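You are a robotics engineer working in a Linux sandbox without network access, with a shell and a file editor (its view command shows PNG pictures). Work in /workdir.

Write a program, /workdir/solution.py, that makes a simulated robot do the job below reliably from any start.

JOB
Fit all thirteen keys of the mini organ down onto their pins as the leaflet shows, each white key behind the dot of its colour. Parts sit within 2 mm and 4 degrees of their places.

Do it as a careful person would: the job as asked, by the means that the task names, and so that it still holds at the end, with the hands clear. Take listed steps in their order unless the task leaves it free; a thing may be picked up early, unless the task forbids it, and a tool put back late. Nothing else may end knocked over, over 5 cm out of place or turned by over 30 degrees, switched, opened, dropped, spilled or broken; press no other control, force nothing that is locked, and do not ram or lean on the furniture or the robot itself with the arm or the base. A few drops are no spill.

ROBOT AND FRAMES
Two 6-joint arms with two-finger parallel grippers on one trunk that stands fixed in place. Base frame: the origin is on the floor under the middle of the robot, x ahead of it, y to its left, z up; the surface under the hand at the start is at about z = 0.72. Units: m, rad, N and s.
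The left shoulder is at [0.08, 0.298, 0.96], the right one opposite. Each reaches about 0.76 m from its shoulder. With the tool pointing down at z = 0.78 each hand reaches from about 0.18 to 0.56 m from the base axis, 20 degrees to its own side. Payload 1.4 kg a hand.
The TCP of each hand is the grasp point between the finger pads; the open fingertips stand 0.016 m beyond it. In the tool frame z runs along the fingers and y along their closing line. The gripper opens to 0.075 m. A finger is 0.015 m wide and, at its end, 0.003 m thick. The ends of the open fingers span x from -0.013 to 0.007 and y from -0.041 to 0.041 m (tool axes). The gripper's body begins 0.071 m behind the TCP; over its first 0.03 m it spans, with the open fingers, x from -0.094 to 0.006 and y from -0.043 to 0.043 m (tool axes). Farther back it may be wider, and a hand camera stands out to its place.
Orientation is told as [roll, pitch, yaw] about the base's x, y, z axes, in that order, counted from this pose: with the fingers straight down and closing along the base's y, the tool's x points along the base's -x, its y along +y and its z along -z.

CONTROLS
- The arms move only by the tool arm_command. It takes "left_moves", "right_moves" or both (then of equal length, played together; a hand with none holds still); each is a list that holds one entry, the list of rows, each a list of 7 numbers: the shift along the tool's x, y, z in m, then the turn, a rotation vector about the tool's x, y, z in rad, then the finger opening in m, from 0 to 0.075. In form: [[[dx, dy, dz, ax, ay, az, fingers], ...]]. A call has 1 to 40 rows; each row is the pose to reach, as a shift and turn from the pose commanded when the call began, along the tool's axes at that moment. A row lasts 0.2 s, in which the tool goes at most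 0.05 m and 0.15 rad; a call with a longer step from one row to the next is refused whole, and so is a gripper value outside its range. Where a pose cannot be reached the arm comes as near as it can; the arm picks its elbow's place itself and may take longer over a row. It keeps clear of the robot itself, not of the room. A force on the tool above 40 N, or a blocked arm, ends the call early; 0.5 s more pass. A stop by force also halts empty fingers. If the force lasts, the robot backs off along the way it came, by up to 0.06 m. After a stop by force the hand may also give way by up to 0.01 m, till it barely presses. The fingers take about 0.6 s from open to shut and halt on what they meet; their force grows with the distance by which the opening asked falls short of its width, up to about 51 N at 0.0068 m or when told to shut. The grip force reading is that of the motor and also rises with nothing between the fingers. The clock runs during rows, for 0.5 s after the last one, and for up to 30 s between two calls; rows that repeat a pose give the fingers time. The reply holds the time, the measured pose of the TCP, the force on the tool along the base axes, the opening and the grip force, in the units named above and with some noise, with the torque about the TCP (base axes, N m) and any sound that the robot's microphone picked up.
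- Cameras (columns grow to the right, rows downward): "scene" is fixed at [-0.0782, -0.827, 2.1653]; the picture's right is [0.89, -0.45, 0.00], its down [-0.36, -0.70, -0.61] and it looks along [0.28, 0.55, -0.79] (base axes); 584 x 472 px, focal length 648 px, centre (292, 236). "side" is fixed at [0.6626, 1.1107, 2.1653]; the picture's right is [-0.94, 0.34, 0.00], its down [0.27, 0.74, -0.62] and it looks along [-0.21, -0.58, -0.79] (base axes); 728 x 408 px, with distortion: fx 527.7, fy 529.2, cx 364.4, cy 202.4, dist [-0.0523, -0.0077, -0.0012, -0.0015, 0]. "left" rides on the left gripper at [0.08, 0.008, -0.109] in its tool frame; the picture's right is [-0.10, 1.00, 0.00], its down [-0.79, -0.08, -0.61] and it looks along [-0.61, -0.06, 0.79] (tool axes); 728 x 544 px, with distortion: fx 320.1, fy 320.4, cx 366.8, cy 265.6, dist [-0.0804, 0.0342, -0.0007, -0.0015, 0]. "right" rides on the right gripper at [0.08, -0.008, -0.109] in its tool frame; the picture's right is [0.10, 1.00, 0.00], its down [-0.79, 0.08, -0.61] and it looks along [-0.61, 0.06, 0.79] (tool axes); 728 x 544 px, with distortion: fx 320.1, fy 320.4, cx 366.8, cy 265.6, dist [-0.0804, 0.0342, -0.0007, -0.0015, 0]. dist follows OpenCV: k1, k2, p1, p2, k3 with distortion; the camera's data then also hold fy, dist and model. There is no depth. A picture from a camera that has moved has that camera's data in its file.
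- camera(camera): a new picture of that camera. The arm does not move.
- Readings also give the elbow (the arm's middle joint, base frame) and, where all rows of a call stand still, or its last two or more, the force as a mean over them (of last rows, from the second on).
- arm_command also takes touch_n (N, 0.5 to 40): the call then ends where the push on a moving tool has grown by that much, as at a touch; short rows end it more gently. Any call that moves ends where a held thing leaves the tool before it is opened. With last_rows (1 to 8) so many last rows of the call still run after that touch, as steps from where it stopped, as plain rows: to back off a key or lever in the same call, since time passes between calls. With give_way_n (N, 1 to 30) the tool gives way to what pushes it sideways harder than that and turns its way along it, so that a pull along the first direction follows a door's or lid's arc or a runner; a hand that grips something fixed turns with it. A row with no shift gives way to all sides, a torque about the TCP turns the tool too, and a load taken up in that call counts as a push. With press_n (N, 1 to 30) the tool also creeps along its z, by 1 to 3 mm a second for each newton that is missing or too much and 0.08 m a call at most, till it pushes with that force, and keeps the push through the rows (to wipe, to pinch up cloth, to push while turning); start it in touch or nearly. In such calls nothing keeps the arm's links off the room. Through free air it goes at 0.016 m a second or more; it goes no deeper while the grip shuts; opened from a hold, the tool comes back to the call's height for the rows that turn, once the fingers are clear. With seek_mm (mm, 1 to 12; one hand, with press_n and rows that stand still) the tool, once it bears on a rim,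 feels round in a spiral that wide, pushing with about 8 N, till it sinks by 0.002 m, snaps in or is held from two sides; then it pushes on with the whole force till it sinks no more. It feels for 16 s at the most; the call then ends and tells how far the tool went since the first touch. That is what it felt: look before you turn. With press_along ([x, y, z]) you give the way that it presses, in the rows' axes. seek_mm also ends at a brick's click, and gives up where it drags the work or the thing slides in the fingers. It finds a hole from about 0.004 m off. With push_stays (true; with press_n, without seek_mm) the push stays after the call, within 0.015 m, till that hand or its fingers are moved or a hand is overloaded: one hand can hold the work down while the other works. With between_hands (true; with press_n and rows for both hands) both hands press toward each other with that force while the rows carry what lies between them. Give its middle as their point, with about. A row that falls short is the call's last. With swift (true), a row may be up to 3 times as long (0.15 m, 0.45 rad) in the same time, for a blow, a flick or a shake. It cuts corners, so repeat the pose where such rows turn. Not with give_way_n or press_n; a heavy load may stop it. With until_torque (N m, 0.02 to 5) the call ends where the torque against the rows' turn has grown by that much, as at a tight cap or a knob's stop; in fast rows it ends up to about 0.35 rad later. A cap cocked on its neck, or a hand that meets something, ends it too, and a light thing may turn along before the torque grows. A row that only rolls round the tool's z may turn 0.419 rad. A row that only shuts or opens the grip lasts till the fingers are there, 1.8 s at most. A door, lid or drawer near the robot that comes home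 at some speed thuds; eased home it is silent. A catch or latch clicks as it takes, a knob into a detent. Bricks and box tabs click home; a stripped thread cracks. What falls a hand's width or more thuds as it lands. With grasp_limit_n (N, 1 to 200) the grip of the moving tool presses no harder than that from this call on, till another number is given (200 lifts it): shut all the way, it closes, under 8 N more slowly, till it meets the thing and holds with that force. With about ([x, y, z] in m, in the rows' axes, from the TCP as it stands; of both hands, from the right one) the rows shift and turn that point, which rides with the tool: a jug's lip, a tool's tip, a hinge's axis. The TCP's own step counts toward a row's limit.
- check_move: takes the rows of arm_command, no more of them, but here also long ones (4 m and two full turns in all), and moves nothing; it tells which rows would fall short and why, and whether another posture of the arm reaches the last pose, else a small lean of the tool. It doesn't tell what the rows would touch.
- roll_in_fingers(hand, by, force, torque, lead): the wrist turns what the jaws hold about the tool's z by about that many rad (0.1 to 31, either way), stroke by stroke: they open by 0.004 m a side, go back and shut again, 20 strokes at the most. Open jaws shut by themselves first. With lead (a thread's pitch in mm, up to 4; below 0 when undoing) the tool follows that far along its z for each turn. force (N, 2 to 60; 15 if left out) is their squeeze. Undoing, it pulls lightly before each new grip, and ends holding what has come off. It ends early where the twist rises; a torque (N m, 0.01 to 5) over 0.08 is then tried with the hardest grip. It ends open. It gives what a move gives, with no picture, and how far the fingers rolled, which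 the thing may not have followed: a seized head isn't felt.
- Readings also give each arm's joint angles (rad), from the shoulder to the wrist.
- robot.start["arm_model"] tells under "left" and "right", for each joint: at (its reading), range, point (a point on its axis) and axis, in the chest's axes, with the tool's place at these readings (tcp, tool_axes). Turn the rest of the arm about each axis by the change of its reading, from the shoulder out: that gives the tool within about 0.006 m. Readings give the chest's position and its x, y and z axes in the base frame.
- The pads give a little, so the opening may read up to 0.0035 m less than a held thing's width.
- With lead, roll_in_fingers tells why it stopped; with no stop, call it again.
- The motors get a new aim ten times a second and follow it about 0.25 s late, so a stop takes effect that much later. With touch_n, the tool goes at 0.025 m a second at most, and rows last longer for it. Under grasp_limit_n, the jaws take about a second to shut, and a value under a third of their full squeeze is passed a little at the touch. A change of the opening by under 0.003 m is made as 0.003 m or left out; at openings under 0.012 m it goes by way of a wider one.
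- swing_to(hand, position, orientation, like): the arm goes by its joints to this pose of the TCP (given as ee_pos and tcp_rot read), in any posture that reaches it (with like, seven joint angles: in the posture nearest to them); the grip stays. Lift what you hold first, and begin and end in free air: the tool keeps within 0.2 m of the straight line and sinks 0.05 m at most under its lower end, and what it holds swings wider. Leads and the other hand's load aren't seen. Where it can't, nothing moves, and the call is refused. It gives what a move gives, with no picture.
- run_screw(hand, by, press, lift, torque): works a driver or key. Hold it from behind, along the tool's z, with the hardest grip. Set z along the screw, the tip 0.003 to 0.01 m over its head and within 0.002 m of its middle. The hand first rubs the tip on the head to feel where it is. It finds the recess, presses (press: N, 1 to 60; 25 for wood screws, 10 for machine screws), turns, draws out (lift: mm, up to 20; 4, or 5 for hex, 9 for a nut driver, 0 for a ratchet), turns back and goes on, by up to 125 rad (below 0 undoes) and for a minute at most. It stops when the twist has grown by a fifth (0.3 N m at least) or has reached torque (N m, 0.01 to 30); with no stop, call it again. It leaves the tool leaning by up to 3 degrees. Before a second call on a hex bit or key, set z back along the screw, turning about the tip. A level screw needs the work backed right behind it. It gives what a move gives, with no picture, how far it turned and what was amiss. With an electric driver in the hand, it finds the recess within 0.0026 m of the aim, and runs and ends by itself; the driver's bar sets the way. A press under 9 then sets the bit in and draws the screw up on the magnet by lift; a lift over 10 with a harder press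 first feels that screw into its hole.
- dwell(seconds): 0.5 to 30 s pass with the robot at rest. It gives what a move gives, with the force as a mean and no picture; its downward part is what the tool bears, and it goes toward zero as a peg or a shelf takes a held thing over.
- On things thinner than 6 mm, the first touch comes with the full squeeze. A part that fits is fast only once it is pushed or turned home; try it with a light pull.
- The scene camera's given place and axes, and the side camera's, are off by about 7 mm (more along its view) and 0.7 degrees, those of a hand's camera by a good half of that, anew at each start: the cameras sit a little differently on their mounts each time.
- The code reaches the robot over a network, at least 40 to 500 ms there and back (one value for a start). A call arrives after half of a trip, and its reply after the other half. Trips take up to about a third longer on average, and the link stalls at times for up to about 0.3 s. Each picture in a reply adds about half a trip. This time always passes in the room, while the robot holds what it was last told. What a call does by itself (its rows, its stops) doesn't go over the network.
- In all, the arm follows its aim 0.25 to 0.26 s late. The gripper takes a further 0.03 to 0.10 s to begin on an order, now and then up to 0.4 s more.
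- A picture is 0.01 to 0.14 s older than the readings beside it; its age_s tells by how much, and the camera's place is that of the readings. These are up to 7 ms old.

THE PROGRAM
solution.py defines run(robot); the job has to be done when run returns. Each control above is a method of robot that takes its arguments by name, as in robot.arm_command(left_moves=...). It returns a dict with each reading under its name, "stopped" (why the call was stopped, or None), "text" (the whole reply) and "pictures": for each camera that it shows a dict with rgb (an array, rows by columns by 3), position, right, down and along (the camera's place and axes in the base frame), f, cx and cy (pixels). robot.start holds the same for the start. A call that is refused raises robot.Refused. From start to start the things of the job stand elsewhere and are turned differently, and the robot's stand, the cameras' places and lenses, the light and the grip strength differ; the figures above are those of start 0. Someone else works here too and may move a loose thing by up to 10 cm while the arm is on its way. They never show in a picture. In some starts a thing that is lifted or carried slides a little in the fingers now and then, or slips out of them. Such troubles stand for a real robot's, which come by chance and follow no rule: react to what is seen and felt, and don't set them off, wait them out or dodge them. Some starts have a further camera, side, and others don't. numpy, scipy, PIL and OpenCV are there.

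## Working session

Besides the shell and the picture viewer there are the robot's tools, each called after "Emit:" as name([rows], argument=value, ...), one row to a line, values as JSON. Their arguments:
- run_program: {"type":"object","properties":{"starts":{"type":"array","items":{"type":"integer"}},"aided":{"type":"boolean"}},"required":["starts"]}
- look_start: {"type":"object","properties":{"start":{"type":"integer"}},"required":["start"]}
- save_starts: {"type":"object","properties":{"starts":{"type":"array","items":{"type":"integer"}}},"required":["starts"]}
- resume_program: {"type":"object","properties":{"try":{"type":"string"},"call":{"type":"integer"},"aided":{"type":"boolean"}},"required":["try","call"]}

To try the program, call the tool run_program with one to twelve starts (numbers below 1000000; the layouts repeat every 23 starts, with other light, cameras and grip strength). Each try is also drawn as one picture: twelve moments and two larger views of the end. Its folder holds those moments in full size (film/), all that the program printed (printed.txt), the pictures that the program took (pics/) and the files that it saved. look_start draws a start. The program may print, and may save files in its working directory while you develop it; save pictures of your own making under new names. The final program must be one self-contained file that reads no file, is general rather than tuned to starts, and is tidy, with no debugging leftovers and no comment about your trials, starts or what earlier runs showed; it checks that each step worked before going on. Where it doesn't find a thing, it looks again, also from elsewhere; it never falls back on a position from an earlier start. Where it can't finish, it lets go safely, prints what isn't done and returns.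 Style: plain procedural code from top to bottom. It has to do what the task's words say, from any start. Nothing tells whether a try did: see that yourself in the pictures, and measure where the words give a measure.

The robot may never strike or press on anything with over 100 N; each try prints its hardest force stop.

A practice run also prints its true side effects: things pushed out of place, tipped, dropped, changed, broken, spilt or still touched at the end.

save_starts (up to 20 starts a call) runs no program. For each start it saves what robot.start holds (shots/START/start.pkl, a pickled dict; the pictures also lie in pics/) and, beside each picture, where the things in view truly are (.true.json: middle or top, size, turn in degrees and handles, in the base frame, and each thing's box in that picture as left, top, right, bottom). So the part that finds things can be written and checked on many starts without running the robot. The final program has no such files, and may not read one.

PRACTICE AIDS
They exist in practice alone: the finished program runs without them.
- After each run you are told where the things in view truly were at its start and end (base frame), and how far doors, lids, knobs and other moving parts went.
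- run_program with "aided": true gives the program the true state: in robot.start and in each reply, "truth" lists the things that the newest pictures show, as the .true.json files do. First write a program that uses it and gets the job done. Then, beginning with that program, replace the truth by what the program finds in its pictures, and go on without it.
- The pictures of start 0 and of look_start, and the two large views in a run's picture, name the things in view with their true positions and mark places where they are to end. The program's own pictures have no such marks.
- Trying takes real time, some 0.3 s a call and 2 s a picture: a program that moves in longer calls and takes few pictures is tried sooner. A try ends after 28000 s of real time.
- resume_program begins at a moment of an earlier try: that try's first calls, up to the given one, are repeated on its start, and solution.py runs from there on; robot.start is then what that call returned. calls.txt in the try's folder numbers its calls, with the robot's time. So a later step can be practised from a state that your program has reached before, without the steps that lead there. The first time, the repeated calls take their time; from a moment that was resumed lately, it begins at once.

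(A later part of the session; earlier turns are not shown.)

```bash
cd /workdir && ls src && wc -l src/*.py devhook.py && cat mk.sh && cat src/a_*.py | head -330
```

```text
a_base.py
b_shapes.py
c_vision.py
d_calib.py
e_survey.py
f_plan.py
g_work.py
z_run.py
  332 src/a_base.py
  152 src/b_shapes.py
  197 src/c_vision.py
  139 src/d_calib.py
  310 src/e_survey.py
  122 src/f_plan.py
  260 src/g_work.py
   49 src/z_run.py
   80 devhook.py
 1641 total
#!/bin/bash
# ./mk.sh [rundir call]  -> dev build, optionally resuming from a saved state
cd /workdir; cat src/[a-z]_*.py devhook.py > solution.py
[ -n "$1" ] && echo "RESUME=('$1',$2)" >> solution.py
[ -n "$3" ] && cat $3 >> solution.py
python3 -m pyflakes solution.py 2>/dev/null | grep -v -e redefinition -e 'imported but' ; python3 -c "import ast;ast.parse(open('solution.py').read())"
"""Fit the thirteen keys of the mini organ onto their pins.

The hand cameras do all the measuring: edge models of the frame and the keys are fitted to their
pictures. The frame also serves to calibrate each arm. Each key is then taken by the top of its
sides, brought over its pins under the eye of the camera, lowered, let go and pressed home.

Poses are 4 x 4 matrices in the base frame. A key's x runs from its front to its rear, the frame's
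x from its row of dots to its back; both have y to the left and the origin under their middle.
"""
import cv2
import numpy as np
from scipy.optimize import least_squares
from scipy.spatial.transform import Rotation

MM = 0.001
DEG = np.pi / 180
DESK = 0.72
RANDOM = np.random.default_rng(0)


class Trouble(Exception):
    """A step did not work out."""


# ---------------------------------------------------------------- poses

def pose(rotation, position):
    T = np.eye(4)
    T[:3, :3], T[:3, 3] = rotation, position
    return T


def inverse(T):
    return pose(T[:3, :3].T, -T[:3, :3].T @ T[:3, 3])


def mapped(T, points):
    return np.asarray(points) @ T[:3, :3].T + T[:3, 3]


def turn(vector):
    return cv2.Rodrigues(np.asarray(vector, float))[0]


def twist(v):
    """Pose from a shift and a rotation vector."""
    return pose(turn(v[3:]), v[:3])


def untwist(T):
    return np.r_[T[:3, 3], Rotation.from_matrix(T[:3, :3]).as_rotvec()]


def shift(x=0.0, y=0.0, z=0.0):
    return pose(np.eye(3), [x, y, z])


def on_desk(x, y, yaw):
    return pose(turn([0, 0, yaw]), [x, y, DESK])


def yaw_of(T):
    return np.arctan2(T[1, 0], T[0, 0])


def tilt_of(T):
    return np.arccos(min(T[2, 2], 1.0))


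def tool_pose(position, pitch=0.0, yaw=0.0, roll=0.0):
    return pose(Rotation.from_euler('xyz', [roll, pitch, yaw]).as_matrix() * [-1, 1, -1], position)


def tool_angles(T):
    """Roll, pitch and yaw of a tool pose."""
    return Rotation.from_matrix(T[:3, :3] * [-1, 1, -1]).as_euler('xyz')


def spread(x, y, z, roll, pitch, yaw):
    """Uncertainty of a pose along and about its own axes, from mm and degrees."""
    return np.array([x * MM, y * MM, z * MM, roll * DEG, pitch * DEG, yaw * DEG])


def nearest_rotation(axes):
    u, _, vt = np.linalg.svd(np.array(axes, float).T)
    return u @ vt


# ---------------------------------------------------------------- arms

JOINTS = [0, 1, 3, 4, 5, 6]
ELBOW_BENT, ELBOW_EASY = 0.5, 0.85
# Front and top of the shelf that carries the arms, and how far they keep their cameras from it.
SHELF_FRONT, SHELF_TOP, SHELF_BERTH = 0.168, 0.838, 0.029
# How far friction keeps each motor behind its aim, and how far its gears let the arm lag behind the motor.
FRICTION = np.array([2.4, 6.0, 3.2, 3.2, 2.6, 2.6]) / 1000
BACKLASH = np.array([2.5, 0, 0, 0, 0, 0]) / 1000


def make_hand(robot, name):
    model = robot.start['arm_model'][name]
    chest = np.array(robot.start['chest position'])
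    axes = np.array(model['axis'])[JOINTS]
    hand = dict(robot=robot, name=name, side=1 if name == 'left' else -1,
                zero=np.array(model['at'])[JOINTS], limits=np.array(model['range'])[JOINTS],
                pivots=np.array(model['point'])[JOINTS] + chest,
                axes=axes / np.linalg.norm(axes, axis=1)[:, None],
                home=pose(nearest_rotation(model['tool_axes']), model['tcp'] + chest),
                error=np.zeros(18), opening=0.075, key=None, grip=None, parked=False, partner=None)
    hand['q'] = hand['zero']
    note_reading(hand, robot.start)
    hand['aim'], hand['slack'] = hand['motors'], np.zeros(6)
    hand['mount'] = inverse(chain_pose(hand, hand['motors'])[0]) @ given_camera_pose(robot.start['pictures'][name])
    hand['tip'] = inverse(hand['mount']) @ shift(5 * MM, 0, 16 * MM)
    return hand


def given_camera_pose(picture):
    return pose(nearest_rotation([picture['right'], picture['down'], picture['along']]), picture['position'])


def chain_pose(hand, q):
    """Tool pose at these joint angles, and its Jacobian."""
    T, axes, pivots = np.eye(4), [], []
    for axis, pivot, angle in zip(hand['axes'], hand['pivots'], q - hand['zero']):
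        axes.append(T[:3, :3] @ axis)
        pivots.append(mapped(T, pivot))
        R = turn(axis * angle)
        T = T @ pose(R, pivot - R @ pivot)
    T = T @ hand['home']
    return T, np.vstack([np.cross(axes, T[:3, 3] - pivots).T, np.transpose(axes)])


def solve_joints(hand, goal, q, margin):
    """Joint angles that come nearest to a tool pose, and how far they miss it."""
    weight = np.array([1, 1, 1, 0.2, 0.2, 0.2])
    for _ in range(30):
        T, J = chain_pose(hand, q)
        miss = weight * np.r_[goal[:3, 3] - T[:3, 3], untwist(goal @ inverse(T))[3:]]
        if np.linalg.norm(miss) < 1e-5:
            break
        J = J * weight[:, None]
        step = np.linalg.solve(J.T @ J + 1e-5 * np.eye(6), J.T @ miss)
        q = np.clip(q + step * min(1, 0.5 / np.abs(step).max()),
                    hand['limits'][:, 0] + margin, hand['limits'][:, 1] - margin)
    return q, np.linalg.norm(miss)


def note_tool_pose(hand, T, guess):
    """Keep the angles of the motors, and those of the joints that they drive."""
    hand['motors'] = solve_joints(hand, T, guess, -0.1)[0]
    hand['q'] = np.clip(hand['q'], hand['motors'] - BACKLASH, hand['motors'] + BACKLASH)


def note_reading(hand, reply):
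    name = hand['name']
    roll, pitch, yaw = reply[name + '_tcp_rot']
    note_tool_pose(hand, tool_pose(reply[name + '_ee_pos'], pitch, yaw, roll), np.array(reply[name + '_joint angles'])[JOINTS])
    hand['gap'] = reply[name + '_finger_gap']


def camera_pose(hand, q, error):
    """Where the camera truly is, given the errors of the arm's base, joints and camera mount."""
    return twist(error[:6]) @ chain_pose(hand, q + error[6:12])[0] @ hand['mount'] @ twist(error[12:])


def tip_pose(hand):
    """True pose of the fingertips: tool axes, at the corner of the pads that faces the camera."""
    return camera_pose(hand, hand['q'], hand['error']) @ hand['tip']


def joints_for(hand, goal, margin=0.0):
    """Joint readings that bring the fingertips to a pose, or None if it is out of reach."""
    error = hand['error']
    tool = inverse(twist(error[:6])) @ goal @ inverse(hand['mount'] @ twist(error[12:]) @ hand['tip'])
    q, miss = solve_joints(hand, tool, hand['zero'], -0.1)
    q = q - error[6:12]
    inside = np.all((q > hand['limits'][:, 0] + margin) & (q < hand['limits'][:, 1] - margin))
    return q if miss < 1e-4 and inside and q[2] > ELBOW_BENT + margin else None


def clears_shelf(hand, q):
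    body = [(x, y, -0.085) for x in (0, -0.085) for y in (-0.03, 0.03)]
    corners = mapped(chain_pose(hand, q)[0], [hand['mount'][:3, 3], *body])
    return np.all((corners[:, 0] > SHELF_FRONT + SHELF_BERTH) | (corners[:, 2] > SHELF_TOP + SHELF_BERTH))


def strain(hand, goal):
    """Zero for a pose in easy reach, more as the elbow straightens, and infinite out of reach."""
    q = joints_for(hand, goal, margin=0.08)
    return np.inf if q is None or not clears_shelf(hand, q) else max(0.0, ELBOW_EASY - q[2])


def reachable(hand, goal):
    return strain(hand, goal) < np.inf


def within_reach(hand, goal):
    """The pose, drawn toward the shoulder as far as it takes for the arm to get there."""
    inward = (hand['pivots'][0] - goal[:3, 3]) * [1, 1, 0]
    for share in np.arange(0, 0.4, 0.015):
        if joints_for(hand, shift(*share * inward) @ goal, margin=0.02) is not None:
            return shift(*share * inward) @ goal
    return goal


def reset_aim(hand):
    hand['aim'], hand['slack'] = hand['motors'], np.zeros(6)


def send(hand, rows):
    """Play these rows; tells whether the arm fell short of any."""
    try:
        reply = hand['robot'].arm_command(**{hand['name'] + '_moves': [rows]})
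    except hand['robot'].Refused as refusal:
        raise Trouble(f'the {hand["name"]} arm refused a move: {refusal}')
    note_reading(hand, reply)
    if reply['stopped']:
        reset_aim(hand)
        raise Trouble(reply['stopped'])
    return 'out of reach' in reply['text']


def unwound_angles(hand, T):
    """Tool angles, with the yaw counted the way round that the wrist can turn."""
    roll, pitch, yaw = tool_angles(T)
    x, y, _ = T[:3, 3] - hand['pivots'][0]
    return np.array([roll, pitch, yaw + 2 * np.pi * np.round((np.arctan2(y, x) - yaw) / (2 * np.pi))])


def straight_line(hand, start, end, step):
    first = unwound_angles(hand, start)
    way, angles = end[:3, 3] - start[:3, 3], unwound_angles(hand, end) - first
    count = int(max(np.linalg.norm(way) / step, np.abs(angles).sum() / 0.11) + 1)
    poses = []
    for share in np.arange(1, count + 1) / count:
        roll, pitch, yaw = first + share * angles
        poses.append(tool_pose(start[:3, 3] + share * way, pitch, yaw, roll))
    return poses


def joints_along(hand, start, end, step):
    """Joint angles along the straight line between two postures.

    Where the arm cannot follow it, the line bends toward the way that the joints would take, but never downward."""
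    line = straight_line(hand, chain_pose(hand, start)[0], chain_pose(hand, end)[0], step)
    postures = []
    for T, plain in zip(line, np.linspace(start, end, len(line) + 1)[1:]):
        detour = untwist(inverse(T) @ chain_pose(hand, plain)[0])
        for share in np.linspace(0, 1, 11):
            bent = T @ twist(share * detour)
            bent[2, 3] = max(bent[2, 3], T[2, 3])
            q, miss = solve_joints(hand, bent, plain, -0.02)
            if miss < 1 * MM and q[2] > min(ELBOW_BENT, plain[2]) - 0.05:
                break
        else:
            raise Trouble(f'the {hand["name"]} arm finds no way to its goal')
        postures.append(q)
    return postures


def send_aims(hand, aims):
    """Send aims for the joints as rows, with more rows between them wherever a step would be too long."""
    steps = [hand['aim']]
    for aim in aims:
        stride = untwist(inverse(chain_pose(hand, steps[-1])[0]) @ chain_pose(hand, aim)[0])
        count = int(max(np.linalg.norm(stride[:3]) / 0.043, np.linalg.norm(stride[3:]) / 0.13) + 1)
        steps += list(np.linspace(steps[-1], aim, count + 1)[1:])
    poses = [chain_pose(hand, aim)[0] for aim in steps]
    return any([send(hand, [[*map(float, untwist(inverse(poses[first]) @ T)), float(hand['opening'])]
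                            for T in poses[first + 1:first + 41]]) for first in range(0, len(poses) - 1, 40)])


def move(hand, *goals, step=0.035, opening=None, touching=False):
    """Take the fingertips through poses along straight lines, by so much a row.

    Each joint is aimed ahead by its friction and backlash. Unless the hand may be touching something,
    where it ends up corrects what its aim is taken to be."""
    path = [hand['q']]
    for goal in goals:
        q = joints_for(hand, goal)
        if q is None:
            raise Trouble(f'the {hand["name"]} arm cannot reach {np.round(goal[:3, 3], 3)}')
        path += joints_along(hand, path[-1], q, step)
    if opening is not None:
        hand['opening'] = opening
    slack, expected, aims = hand['slack'], hand['motors'], []
    for before, q in zip(path, path[1:]):
        slack = np.clip(slack + 2000 * (q - before), -1, 1)
        aims.append(q + slack * (FRICTION + BACKLASH))
        expected = np.clip(expected, aims[-1] - FRICTION, aims[-1] + FRICTION)
    fell_short = send_aims(hand, aims)
    surprise = hand['motors'] - expected
    log('      move', (tip_pose(hand)[:3, 3] - goals[-1][:3, 3]) * 1e3, 'inno', surprise * 1e3, 'slack', slack, 'T' if touching else '')
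    if fell_short and np.linalg.norm(tip_pose(hand)[:3, 3] - goals[-1][:3, 3]) > 6 * MM:
        reset_aim(hand)
        raise Trouble(f'the {hand["name"]} arm falls short of {np.round(goals[-1][:3, 3], 3)}')
    trust = 0 if touching else 0.4 if np.abs(surprise).max() < 0.03 else 1
    hand['aim'], hand['slack'] = aims[-1] + trust * surprise, slack


def set_fingers(hand, opening):
    hand['opening'] = opening
    send(hand, [[0.0] * 6 + [float(opening)]] * 3)


def raise_to(hand, height):
    """Straight up, if the fingertips are lower than this over the desk."""
    for _ in range(3):
        tip = tip_pose(hand)
        rise = DESK + height - tip[2, 3]
        if rise < 8 * MM:
            return
        move(hand, within_reach(hand, shift(z=rise) @ tip), step=0.02)


def travel(hand, goal, height=0.07, opening=None):
    """Up to a safe height over the desk, across, and down to the goal."""
    if not hand['partner']['parked']:
        park(hand['partner'])
    hand['parked'] = False
    raise_to(hand, height)
    rise = max(0.0, DESK + height - goal[2, 3])
    move(hand, within_reach(hand, shift(z=rise) @ goal), opening=opening)
    if rise > 0:
        move(hand, goal, step=0.015)


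def park(hand):
    raise_to(hand, 0.12)
```

```bash
cd /workdir && cat src/b_*.py | head -400
```

```text
# ---------------------------------------------------------------- shapes, in mm

DOTS = [('red', (220, 55, 45)), ('orange', (255, 120, 40)), ('yellow', (250, 215, 45)), ('green', (65, 190, 55)),
        ('blue', (50, 90, 235)), ('purple', (145, 60, 200)), ('pink', (250, 120, 175)), ('black', (45, 45, 42))]
RAIL_COLOUR = (90, 60, 45)
KEY_PITCH = 23.5
SHARP_PLACES = [73.1, 44.4, 2.6, -23.5, -49.6]
SLOT = 14.5
FELT_TOP = 16.0
NOT_YET_SEEN = dict(pose=None, score=0.0, last_pose=None, lead=0.0, crowded=np.zeros(0), quarters=0, fallen=False,
                    seated=False, home=False)

# How much more log red, green and blue there is inside an edge than outside. ANY is any change.
WHITE = (0, 0.3, 0.7)
DARK = (-0.7, -0.3, 0)
GREY = (-1, 0.5, 0.5)
FELT = (1, -1, 0)
BOARD = (-0.6, 1.5, -0.6)
ANY = (0, 0, 0)
UP = (0, 0, 1)


def edge(a, b, out, face, colour, count, trim=1.5):
    """Points along a straight edge: place, tangent, way out, normal of the face and colour step."""
    a, b = np.array(a, float), np.array(b, float)
    length = np.linalg.norm(b - a)
    along = (b - a) / length
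    points = a + np.linspace(trim, length - trim, count)[:, None] * along
    return np.c_[points * MM, np.tile(np.r_[along, out, face, colour], (count, 1))]


def ring(centre, radius, colour, count):
    a = np.arange(count) * 2 * np.pi / count
    out = np.c_[np.cos(a), np.sin(a), 0 * a]
    return np.c_[(centre + radius * out) * MM, np.cross(UP, out), out, np.tile(np.r_[UP, colour], (count, 1))]


def prism(near, far, colour):
    """The edges of every face of a solid between two outlines, which run anticlockwise as seen from the far one."""
    faces = [near[::-1], far] + [[near[i - 1], near[i], far[i], far[i - 1]] for i in range(len(near))]
    edges = []
    for face in map(np.array, faces):
        normal = np.cross(face, np.roll(face, -1, 0)).sum(0)
        for a, b in zip(face, np.roll(face, -1, 0)):
            length, area = np.linalg.norm(b - a), np.linalg.norm(normal)
            if length > 4 and area > 1:
                edges.append(edge(a, b, np.cross(b - a, normal) / length / area, normal / area, colour, int(length / 5) + 2))
    return np.vstack(edges)


def box(x0, x1, y0, y1, z1):
    return np.array([[x0, y0, 0], [x1, y1, z1]]) * MM


def white_key(index):
    y = (3.5 - index) * KEY_PITCH
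    end, neck, half, top = 67.5, -19.5, 11.25, 21.0
    left = min([half] + [s - SLOT / 2 - y for s in SHARP_PLACES if s > y])
    right = max([-half] + [s + SLOT / 2 - y for s in SHARP_PLACES if s < y])
    edges = [ring([-51.4, 0, top], 7.75, ANY, 16),
             edge((-end, half, top), (-end, -half, top), (-1, 0, 0), UP, WHITE, 4),
             edge((-end, half, 0), (-end, -half, 0), (0, 0, -1), (-1, 0, 0), WHITE, 6),
             edge((end, left, top), (end, right, top), (1, 0, 0), UP, WHITE, 6)]
    for s, tail in ((1, left), (-1, right)):
        edges += [edge((-end, s * half, top), (neck, s * half, top), (0, s, 0), UP, WHITE, 14),
                  edge((neck, tail, top), (end, tail, top), (0, s, 0), UP, WHITE, 24)]
        if abs(tail) < half:
            edges.append(edge((neck, tail, top), (neck, s * half, top), (1, 0, 0), UP, WHITE, 3, trim=1))
    plan = [(-end, -half), (neck, -half), (neck, right), (end, right), (end, left), (neck, left), (neck, half), (-end, half)]
    solid = prism([(*corner, 0) for corner in plan], [(*corner, top) for corner in plan], WHITE)
    return dict(name=DOTS[index][0] + '-dot key', sharp=False, edges=np.vstack(edges), edges_in_frame=np.vstack(edges),
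                all_edges=np.vstack([edges[0], solid]),
                boxes=[box(-end, neck, -half, half, top), box(neck, end, right, left, top)],
                length=2 * end * MM, height=top * MM, balance=-4 * MM, grip_depth=7 * MM, grips=np.array([-11, -45, -62, 12, 35]) * MM,
                pins=np.array([[-45.5, 0, 0], [55.5, 0, 0]]) * MM, seat=shift(-16.2 * MM, y * MM, FELT_TOP * MM),
                seeming=shift(-0.5 * MM, 0, 0.5 * MM), index=index, **NOT_YET_SEEN)


def sharp_key():
    end, half, body, brow, crown, top = 42.5, 6.25, 21.1, -36.6, 5.25, 32.2
    slope = (-1, 0, 0.55)
    edges = [edge((end, crown, top), (end, -crown, top), (1, 0, 0), UP, ANY, 5),
             edge((brow, crown, top), (brow, -crown, top), (-1, 0, 0), UP, ANY, 5),
             edge((-end, half, body), (-end, -half, body), (-1, 0, -1), slope, ANY, 5)]
    for s in (1, -1):
        edges += [edge((brow, s * crown, top), (end, s * crown, top), (0, s, 0), UP, GREY, 22),
                  edge((brow, s * crown, top), (-end, s * half, body), (0, s, 0), slope, ANY, 4),
                  edge((-end, s * half, 0), (end, s * half, 0), (0, 0, -1), (0, s, 0), DARK, 16),
                  edge((s * end, half, 0), (s * end, -half, 0), (0, 0, -1), (s, 0, 0), DARK, 4),
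                  edge((end, s * half, 0), (end, s * half, body), (1, 0, 0), (0, s, 0), DARK, 6),
                  edge((end, s * crown, top), (end, s * half, body), (1, 0, 0), (0, s, 0.1), DARK, 3),
                  edge((-end, s * half, 0), (-end, s * half, body), (-1, 0, 0), (0, s, 0), DARK, 6)]
    # Among the white keys it is a dark outline.
    outline = [edge((-end, half, 0), (-end, -half, 0), (0, 0, -1), (-1, 0, 0), DARK, 12), edges[0], edges[2]]
    for s in (1, -1):
        outline += [edge((brow, s * crown, top), (end, s * crown, top), (0, s, 0), UP, DARK, 24),
                    edge((brow, s * crown, top), (-end, s * half, body), (0, s, 0), slope, DARK, 6),
                    edge((-end, s * half, 0), (-end, s * half, body), (0, s, 0), (-1, 0, 0), DARK, 8)]
    side = np.array([(-end, half, 0), (end, half, 0), (end, crown, top), (brow, crown, top), (-end, half, body)])
    return dict(name='sharp key', sharp=True, edges=np.vstack(edges), edges_in_frame=np.vstack(outline),
                all_edges=prism(side, side * [1, -1, 1], DARK),
                boxes=[box(-end, end, -half, half, body), box(brow, end, -crown, crown, top)],
                length=2 * end * MM, height=top * MM, balance=0.0, grip_depth=12 * MM, grips=np.array([-4, -28, -36, 12, 25]) * MM,
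                pins=np.array([[-22.5, 0, 0], [30.5, 0, 0]]) * MM, seat=None,
                seeming=shift(0.4 * MM, 0, -0.2 * MM), **NOT_YET_SEEN)


def upright_shape(key):
    return sharp_key() if key['sharp'] else white_key(key['index'])


def rolled_over(key, quarters):
    """Where a key's own axes are, counted from under its middle, when it lies rolled over by quarter turns."""
    R = turn([quarters * np.pi / 2, 0, 0])
    corners = np.vstack(upright_shape(key)['boxes']) @ R.T
    return pose(R, [0, -(corners[:, 1].min() + corners[:, 1].max()) / 2, -corners[:, 2].min()])


def described(key, quarters):
    """The same key at the same place, described as a thing that has another of its faces on top."""
    shape, T = upright_shape(key), rolled_over(key, quarters)
    parts = {name: shape[name] for name in ('edges', 'boxes', 'height', 'balance', 'grips', 'grip_depth')}
    if quarters:
        boxes = [np.sort(mapped(T, corners), axis=0) for corners in shape['boxes']]
        parts.update(edges=placed_edges(shape['all_edges'], T), boxes=boxes, height=np.max(boxes, axis=0)[1, 2],
                     balance=0.0, grips=np.array([10, 18, 26]) * MM, grip_depth=7 * MM)
    return {**key, **parts, 'quarters': quarters, 'pose': key['pose'] @ rolled_over(key, key['quarters']) @ inverse(T)}


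def key_frame():
    board, rail, wall = 12.4, 22.4, 94.4

    def across(x, z, out, colour):
        return edge((x, -88, z), (x, 88, z), (out, 0, 0), UP, colour, 30)

    edges = [across(x, FELT_TOP, 1, FELT) for x in (-49.8, -3.7)]
    edges += [across(x, board, -1, (0.4, -1.0, 0)) for x in (-74.1, -24.2, 27.8)]
    edges += [across(49.5, FELT_TOP, 1, (1, -0.3, -0.3)), across(-86.4, rail, 1, (0.3, -1.0, 0))]
    for index, (_, colour) in enumerate(DOTS):
        step = np.log(colour) - np.log(RAIL_COLOUR)
        step -= 0.6 * step.mean()
        edges.append(ring([-94.5, (3.5 - index) * KEY_PITCH, rail], 6.5, step / np.linalg.norm(step), 12))
    for s in (1, -1):
        edges += [edge((a, s * wall, board), (b, s * wall, board), (0, s, 0), (0, -s, 0), BOARD, 6)
                  for a, b in ((-43, -25), (5, 27))]
        edges += [edge((a, s * wall, FELT_TOP), (b, s * wall, FELT_TOP), (0, s, 0), (0, -s, 0), FELT, 6)
                  for a, b in ((-74, -50), (-24, -4))]
    return dict(name='key frame', edges=np.vstack(edges), pose=None, lost=False,
                boxes=[box(-103, 103, 95, 109, 33), box(-103, 103, -109, -95, 33),
                       box(-102, -87, -95, 95, rail), box(53, 103, -95, 95, 32)])
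```

```bash
cd /workdir && tail -3 src/a_base.py; cat src/c_*.py src/d_*.py
```

```text
    raise_to(hand, 0.12)
    move(hand, tool_pose([0.27, hand['side'] * 0.38, 0.97]))
    hand['parked'] = True


# ---------------------------------------------------------------- fitting shapes to pictures

FINGER_HULLS = [np.array(hull) * MM for hull in (
    [(1, -0.5, 1), (1, 4, 1), (-14, -0.5, 1), (2, -0.5, -25), (2, 6.5, -25), (-28, -0.5, -25)],
    [(2, -0.5, -25), (2, 6.5, -25), (-28, -0.5, -25), (3, -0.5, -85), (3, 23, -70), (3, 26, -85), (-60, -0.5, -75)])]
GRIPPER_BODY = np.array([(x, y, z) for x in (5, -40) for y in (-52, 52) for z in (-80, -110)]) * MM


def look(hand):
    """A new picture from the hand's camera."""
    picture = hand['robot'].camera(camera=hand['name'])['pictures'][hand['name']]
    note_tool_pose(hand, given_camera_pose(picture) @ inverse(hand['mount']), hand['motors'])
    return make_view(hand, picture)


def make_view(hand, picture):
    view = dict(q=hand['q'], pose=camera_pose(hand, hand['q'], hand['error']),
                image=cv2.GaussianBlur(picture['rgb'].astype(np.float32), (0, 0), 0.7),
                lens=np.array([[picture['f'], 0, picture['cx'] - 0.5],
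                               [0, picture.get('fy', picture['f']), picture['cy'] - 0.5], [0, 0, 1]]),
                distortion=np.array(picture.get('dist', [0] * 5), float))
    clear = cv2.copyMakeBorder(past_shelf(hand, view)[5:-5, 5:-5], 5, 5, 5, 5, cv2.BORDER_CONSTANT)
    fingers = [(hull + [0, hand['gap'] / 2, 0]) * [1, s, 1] for hull in FINGER_HULLS for s in (1, -1)]
    for part in fingers + [GRIPPER_BODY]:
        corners = project(view, mapped(hand['tip'], part)).astype(np.int32)
        cv2.fillConvexPoly(clear, cv2.convexHull(corners), 0)
    view['clear'] = clear
    return view


def past_shelf(hand, view):
    """Mask of the pixels that look past the robot's own shelf."""
    height, width = view['image'].shape[:2]
    grid = np.stack(np.meshgrid(np.arange(4, width, 8), np.arange(4, height, 8)), -1)
    camera = chain_pose(hand, hand['q'])[0] @ hand['mount']
    ahead, _, up = camera[:3, :3] @ rays(view, grid).T
    over = camera[2, 3] - SHELF_TOP
    hidden = (over > 0) & (up < 0) & (ahead * over < -up * (SHELF_FRONT + 7 * MM - camera[0, 3]))
    return cv2.resize(np.uint8(~hidden).reshape(grid.shape[:2]), (width, height), interpolation=cv2.INTER_NEAREST)


def project(view, points):
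    """Pixels of points given in the camera's frame."""
    depth = np.maximum(points[..., 2], 1e-3)
    x, y = np.clip(points[..., 0] / depth, -3, 3), np.clip(points[..., 1] / depth, -3, 3)
    k1, k2, p1, p2, k3 = map(float, view['distortion'])
    (fx, _, cx), (_, fy, cy) = view['lens'][:2].tolist()
    r = np.minimum(x * x + y * y, 3.0)
    scale = 1 + r * (k1 + r * (k2 + r * k3))
    return np.stack([fx * (x * scale + 2 * p1 * x * y + p2 * (r + 2 * x * x)) + cx,
                     fy * (y * scale + p1 * (r + 2 * y * y) + 2 * p2 * x * y) + cy], -1)


def rays(view, pixels):
    flat = cv2.undistortPoints(np.array(pixels, float).reshape(-1, 1, 2), view['lens'], view['distortion'])
    out = np.c_[flat[:, 0], np.ones(len(flat))]
    return out / np.linalg.norm(out, axis=1)[:, None]


def sample(image, pixels):
    """Image values at pixels, which come as rows by columns by 2; zero outside the picture."""
    return cv2.remap(image, pixels.astype(np.float32), None, cv2.INTER_LINEAR)


def in_picture(view, points):
    """Which points, given in the camera's frame, the picture shows free of the gripper."""
    u, v = np.clip(project(view, points).round(), 0, np.array(view['clear'].shape[::-1]) - 1).astype(int).T
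    return (points[:, 2] > 0.02) & (view['clear'][v, u] > 0)


def placed_edges(edges, T):
    directions = edges[:, 3:12].reshape(-1, 3) @ T[:3, :3].T
    return np.c_[mapped(T, edges[:, :3]), directions.reshape(-1, 9), edges[:, 12:]]


def unhidden(view, points, solids):
    """Which points have none of these boxes between them and the camera."""
    camera, seen = view['pose'][:3, 3], np.ones(len(points), bool)
    distance = np.linalg.norm(points - camera, axis=1)
    for place, corners in solids:
        ray = (points - camera) @ place[:3, :3] + 1e-9
        a, b = (corners - mapped(inverse(place), camera))[:, None] / ray
        enter, leave = np.minimum(a, b).max(1), np.maximum(a, b).min(1)
        seen &= ~((enter < leave) & (leave > 0) & (enter < 1 - 3 * MM / distance))
    return seen


def visible(view, edges, T, solids):
    """Which edge points face the camera and are hidden neither by the gripper nor by a solid."""
    local = placed_edges(edges, inverse(view['pose']) @ T)
    points = local[:, :3]
    facing = (local[:, 9:12] * points).sum(1) < -0.05 * np.linalg.norm(points, axis=1)
    return facing & in_picture(view, points) & unhidden(view, mapped(T, edges[:, :3]), solids)


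def colour_step(step, colours):
    """Size of a step in log colour, of the kind that each edge expects."""
    return np.where(np.any(colours, axis=-1), (step * colours).sum(-1), 0.6 * np.linalg.norm(step, axis=-1))


def find_edges(view, pixels, normals, colours, reach):
    """The picture's edge near each model point: its offset in pixels, its strength and its glare."""
    k = np.arange(-reach - 3, reach + 4)
    line = pixels[:, None] + k[:, None] * normals[:, None]
    aside = 1.2 * normals[:, None, ::-1] * [1, -1]
    profile = sum(sample(view['image'], line + s * aside) for s in (-1, 0, 1)) / 3
    logs = np.log(profile + 6)
    step = colour_step(logs[:, :-2] - logs[:, 2:], colours[:, None])
    inner = step[:, 2:-2]
    merit = np.sqrt(np.maximum(inner, 0)) * (inner >= step[:, 1:-3]) * (inner >= step[:, 3:-1])
    merit *= np.exp(-0.5 * (k[3:-3] / reach) ** 2)
    best, rows = merit.argmax(1) + 3, np.arange(len(pixels))
    window = profile[rows[:, None], best[:, None] + np.arange(-3, 4)]
    rise = window[:, 1] - window[:, 5]
    slope = np.maximum(((window[:, :-1] - window[:, 1:]) * rise[:, None]).sum(2), 0) ** 2
    offset = k[best] + slope @ (np.arange(6) - 2.5) / (slope.sum(1) + 1e-9)
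    glare = ((window[:, 0] / 255) ** 4 - (window[:, 6] / 255) ** 4).mean(1)
    return offset, np.where(merit.max(1) > 0, step[rows, best - 1], 0), glare


def fit(view, edges, expected, leeway, solids=(), start=None, reaches=(5, 3, 2, 2)):
    """Pose that best lays the edges on the picture, with a pull toward the expected pose.

    Also tells what share of the visible edge points found an edge, how many those are, and how
    firmly the picture fixes the pose."""
    T = expected if start is None else start
    for reach in reaches:
        used = edges[visible(view, edges, T, solids)]
        if len(used) < 12:
            return dict(pose=T, support=0.0, count=0, firmness=np.zeros((6, 6)))
        to_camera = inverse(view['pose']) @ T
        pixels = project(view, mapped(to_camera, used[:, :3]))
        flow = np.stack([project(view, mapped(to_camera, used[:, :3] + d)) - pixels for d in np.eye(3) * 1e-6], 2) / 1e-6
        normals = np.einsum('nij,nj->ni', flow, used[:, 3:6])[:, ::-1] * [1, -1]
        normals *= np.sign(np.einsum('ni,nij,nj->n', normals, flow, used[:, 6:9]))[:, None]
        normals /= np.linalg.norm(normals, axis=1)[:, None] + 1e-12
        offset, strength, glare = find_edges(view, pixels, normals, used[:, 12:], reach)
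        gain = np.einsum('ni,nij->nj', normals, flow)
        # The seventh unknown is how far overexposed white bleeds over its edges.
        J = np.c_[gain, np.cross(used[:, :3], gain), glare]
        pull, drift = 1 / np.r_[leeway, 0.4] ** 2, np.r_[untwist(inverse(expected) @ T), -0.25]
        change = np.r_[np.zeros(6), 0.25]
        for _ in range(4):
            miss = offset - J @ change
            weight = 2 * np.minimum(strength / 0.3, 1) * (strength > 0.08) / (1 + (miss / (0.3 * reach)) ** 2) ** 2
            firmness = (J.T * weight) @ J
            change = np.linalg.solve(firmness + np.diag(pull), (J.T * weight) @ offset - pull * drift)
        T = T @ twist(change[:6])
    found = (np.abs(offset - J @ change) < 1) & (strength > 0.08)
    return dict(pose=T, support=found.mean(), count=int(found.sum()), firmness=firmness[:6, :6])


def merit_of(result):
    return result['count'] * result['support']


def rate(view, edges, poses, width):
    """Rough score of many poses at once: the mean colour step across the edges, within this width."""
    poses = (inverse(view['pose']) @ poses).astype(np.float32)
    edges = edges.astype(np.float32)
    if 'logs' not in view:
        view['logs'] = np.dstack([np.log(cv2.GaussianBlur(view['image'], (0, 0), 0.8) + 6), view['clear']])
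    scores = []
    for part in np.array_split(poses, len(poses) // 4000 + 1):
        back = part[:, :3, :3].transpose(0, 2, 1)
        points, out = edges[:, :3] @ back + part[:, None, :3, 3], edges[:, 6:9] @ back * np.float32(width)
        inside, outside = (sample(view['logs'], project(view, points + s * out)) for s in (-1, 1))
        seen = inside[..., 3] * outside[..., 3] * ((edges[:, 9:12] @ back * points).sum(2) < 0)
        step = np.clip(colour_step((inside - outside)[..., :3], edges[:, 12:]), -0.3, 0.5)
        scores.append((step * seen).sum(1) / np.maximum(seen.sum(1), 0.5 * len(edges)))
    return np.concatenate(scores)


def scattered(T, leeway, count):
    """Poses strewn about a pose, itself the first."""
    changes = RANDOM.normal(size=(count, 6)) * leeway
    changes[0] = 0
    poses = np.tile(np.eye(4), (count, 1, 1))
    poses[:, :3, :3], poses[:, :3, 3] = Rotation.from_rotvec(changes[:, 3:]).as_matrix(), changes[:, :3]
    return T @ poses


def search(view, edges, expected, leeway, solids=(), tries=6):
    """Like fit, where the pose may be too far off for the nearest edges to be the right ones."""
    fits = [fit(view, edges, expected, leeway, solids)]
    used = edges[visible(view, edges, expected, solids)]
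    if len(used) >= 12:
        used = used[::len(used) // 70 + 1]
        poses = scattered(expected, leeway, 800 * tries)
        for T in poses[np.argsort(-rate(view, used, poses, 4 * MM))[:tries]]:
            for share, width in ((0.4, 3 * MM), (0.15, 1.5 * MM)):
                poses = scattered(T, leeway * share, 500)
                T = poses[rate(view, used, poses, width).argmax()]
            fits.append(fit(view, edges, expected, leeway, solids, start=T, reaches=(8, 5, 3, 2, 2)))
    return max(fits, key=merit_of)


# ---------------------------------------------------------------- calibration

ERROR_SIZE = np.r_[spread(30, 30, 5, 0.3, 0.3, 4), np.full(6, 2.5 * DEG), spread(5, 5, 5, 0.6, 0.6, 0.6)]
# Distance, pitch, yaw and roll of the looks at the frame, for the left hand.
CALIBRATION_LOOKS = [(0.20, 0.0, 0.0, 0.0), (0.11, 0.2, 0.0, 0.0), (0.12, -0.1, -0.8, 0.0), (0.22, -0.1, -0.5, -0.5),
                     (0.12, -0.2, 0.6, -0.3), (0.12, -0.55, 0.0, 0.0), (0.18, -0.5, 0.3, -0.6), (0.09, 0.0, 0.0, 0.0)]


def viewpoint(hand, target, distance, pitch=0.0, yaw=0.0, roll=0.0):
    """A pose from which the fingers point at a place, leaning as much more as the reach calls for."""
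    for lean in np.arange(pitch, -1.0, -0.1):
        goal = tool_pose(target, lean, yaw, roll) @ shift(z=-distance)
        if reachable(hand, goal):
            return goal
    return None


def fingertip_pixel(darker, guess):
    """End of the finger that points upward near a pixel."""
    u, v = int(guess[0]) - 40, int(guess[1]) - 40
    patch = darker[v:v + 100, u:u + 80]
    count, labels, stats, _ = cv2.connectedComponentsWithStats((patch > 0.45).astype(np.uint8))
    if count < 2:
        return None
    finger = 1 + stats[1:, cv2.CC_STAT_AREA].argmax()
    row = v + stats[finger, cv2.CC_STAT_TOP]
    column = u + int(np.nonzero(labels[row - v] == finger)[0].mean())
    end = darker[row - 3:row + 6, column - 9:column + 10]
    end = np.where(end > 0.15, end, 0)
    return column + end[3:7].sum(0) @ np.arange(-9, 10) / end[3:7].sum(), row + 5.5 - end.max(1).sum() / end.max()


def find_fingertips(hand):
    """Place the fingertips in the camera's frame, by what opening them hides of a bright background."""
    nominal = hand['tip']
    for pitch, yaw in ((-1.1, 0.0), (-1.1, -0.4), (-1.1, 0.4), (-0.7, 0.0), (-1.4, 0.0)):
        travel(hand, tool_pose([0.42, hand['side'] * 0.25, 1.15], pitch, yaw), opening=0.0)
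        set_fingers(hand, 0.0)
        shut = look(hand)['image'].mean(2)
        set_fingers(hand, 0.075)
        view = look(hand)
        darker = np.clip(1 - view['image'].mean(2) / np.maximum(shut, 1), 0, 1)
        half = nominal[:3, 1] * (hand['gap'] / 2 + 1.65 * MM)
        pixels = [fingertip_pixel(darker, project(view, nominal[:3, 3] + s * half)) for s in (1, -1)]
        if None in pixels:
            continue
        across = [np.eye(3) - np.outer(ray, ray) for ray in rays(view, pixels)]
        middle, miss = np.linalg.lstsq(np.vstack(across), np.r_[-across[0] @ half, across[1] @ half], rcond=None)[:2]
        if miss.sum() < (1.2 * MM) ** 2 and np.linalg.norm(middle - nominal[:3, 3]) < 16 * MM:
            hand['tip'] = pose(nominal[:3, :3], middle) @ shift(z=1.3 * MM)
            return
    raise Trouble(f'the {hand["name"]} camera does not show its fingertips')


def desk_poses(xs, ys, yaws):
    x, y, yaw = (a.ravel() for a in np.meshgrid(xs, ys, yaws, indexing='ij'))
    poses = np.tile(np.eye(4), (len(x), 1, 1))
    poses[:, 0, 0] = poses[:, 1, 1] = np.cos(yaw)
    poses[:, 1, 0], poses[:, 0, 1] = np.sin(yaw), -np.sin(yaw)
    poses[:, 0, 3], poses[:, 1, 3], poses[:, 2, 3] = x, y, DESK
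    return poses


def peaks(poses, scores, apart, count):
    """The best poses that lie at least so far apart."""
    chosen, scores = [], scores.copy()
    while len(chosen) < count and scores.max(initial=0) > 0:
        chosen.append(poses[scores.argmax()])
        scores[np.linalg.norm(poses[:, :3, 3] - chosen[-1][:3, 3], axis=1) < apart] = 0
    return chosen


def levelled(T):
    return on_desk(T[0, 3], T[1, 3], yaw_of(T))


def is_frame(result):
    return result['support'] > 0.6 and result['count'] > 140


def spot_frame(view, edges, poses):
    """The frame's fit, starting from the likeliest of these poses, or None if the picture does not show it."""
    starts = peaks(poses, rate(view, edges[::4], poses, 6 * MM), 0.03, 6)
    fits = [search(view, edges, T, spread(12, 18, 10, 3, 3, 3), tries=10) for T in starts]
    return max(filter(is_frame, fits), key=merit_of, default=None)


def discover_frame(hand, frame):
    """Look over the desk until the frame shows; gives the view and the fit."""
    poses = desk_poses(np.arange(0.3, 0.75, 0.006), np.arange(-0.3, 0.35, 0.012), np.arange(-32, 33, 8) * DEG)
    for x, y, pitch in ((0.36, 0.12, -0.2), (0.42, 0.0, -0.4), (0.28, 0.05, 0.0), (0.40, 0.28, -0.2)):
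        travel(hand, tool_pose([x, hand['side'] * y, 0.95], pitch), opening=0.0)
        view = look(hand)
        result = spot_frame(view, frame['edges'], poses)
        if result:
            return view, result
    raise Trouble(f'the {hand["name"]} camera does not find the key frame')


def note_sight(hand, frame, sights, view, result):
    """Add one sight of the frame and work out the arm's errors anew from all of them."""
    noise = np.linalg.inv(result['firmness'] + np.eye(6)) + np.diag(spread(0.6, 0.6, 0.6, 0.15, 0.15, 0.15) ** 2)
    sights.append((view['q'], inverse(result['pose']) @ view['pose'], np.linalg.cholesky(np.linalg.inv(noise)).T))

    def misfit(scaled):
        rows = [weight @ untwist(seen @ inverse(camera_pose(hand, q, scaled * ERROR_SIZE)) @ frame['pose'])
                for q, seen, weight in sights]
        return np.r_[np.ravel(rows), scaled]

    hand['error'] = least_squares(misfit, hand['error'] / ERROR_SIZE, loss='soft_l1', f_scale=2).x * ERROR_SIZE


def calibrate(hand, frame):
    """Look at the frame from several sides to learn how the arm's readings differ from the truth."""
    find_fingertips(hand)
    view, result = discover_frame(hand, frame)
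    first = frame['pose'] is None
    if first:
        frame['pose'] = levelled(result['pose'])
    sights = []
    note_sight(hand, frame, sights, view, result)
    for distance, pitch, yaw, roll in CALIBRATION_LOOKS:
        target = mapped(frame['pose'], [-0.03, 0, 0.02])
        goal = viewpoint(hand, target, distance, pitch, yaw * hand['side'], roll * hand['side'])
        if goal is None:
            continue
        travel(hand, goal, height=0.1)
        view = look(hand)
        result = search(view, frame['edges'], frame['pose'], spread(8, 8, 6, 2, 2, 2), tries=12)
        if is_frame(result):
            note_sight(hand, frame, sights, view, result)
    if len(sights) < 4:
        raise Trouble(f'the {hand["name"]} camera saw too little of the key frame')
    if first:
        centred = levelled(inverse(twist(hand['error'][:6])) @ frame['pose'])
        hand['error'][:6] = untwist(centred @ inverse(frame['pose']) @ twist(hand['error'][:6]))
        frame['pose'] = centred
```

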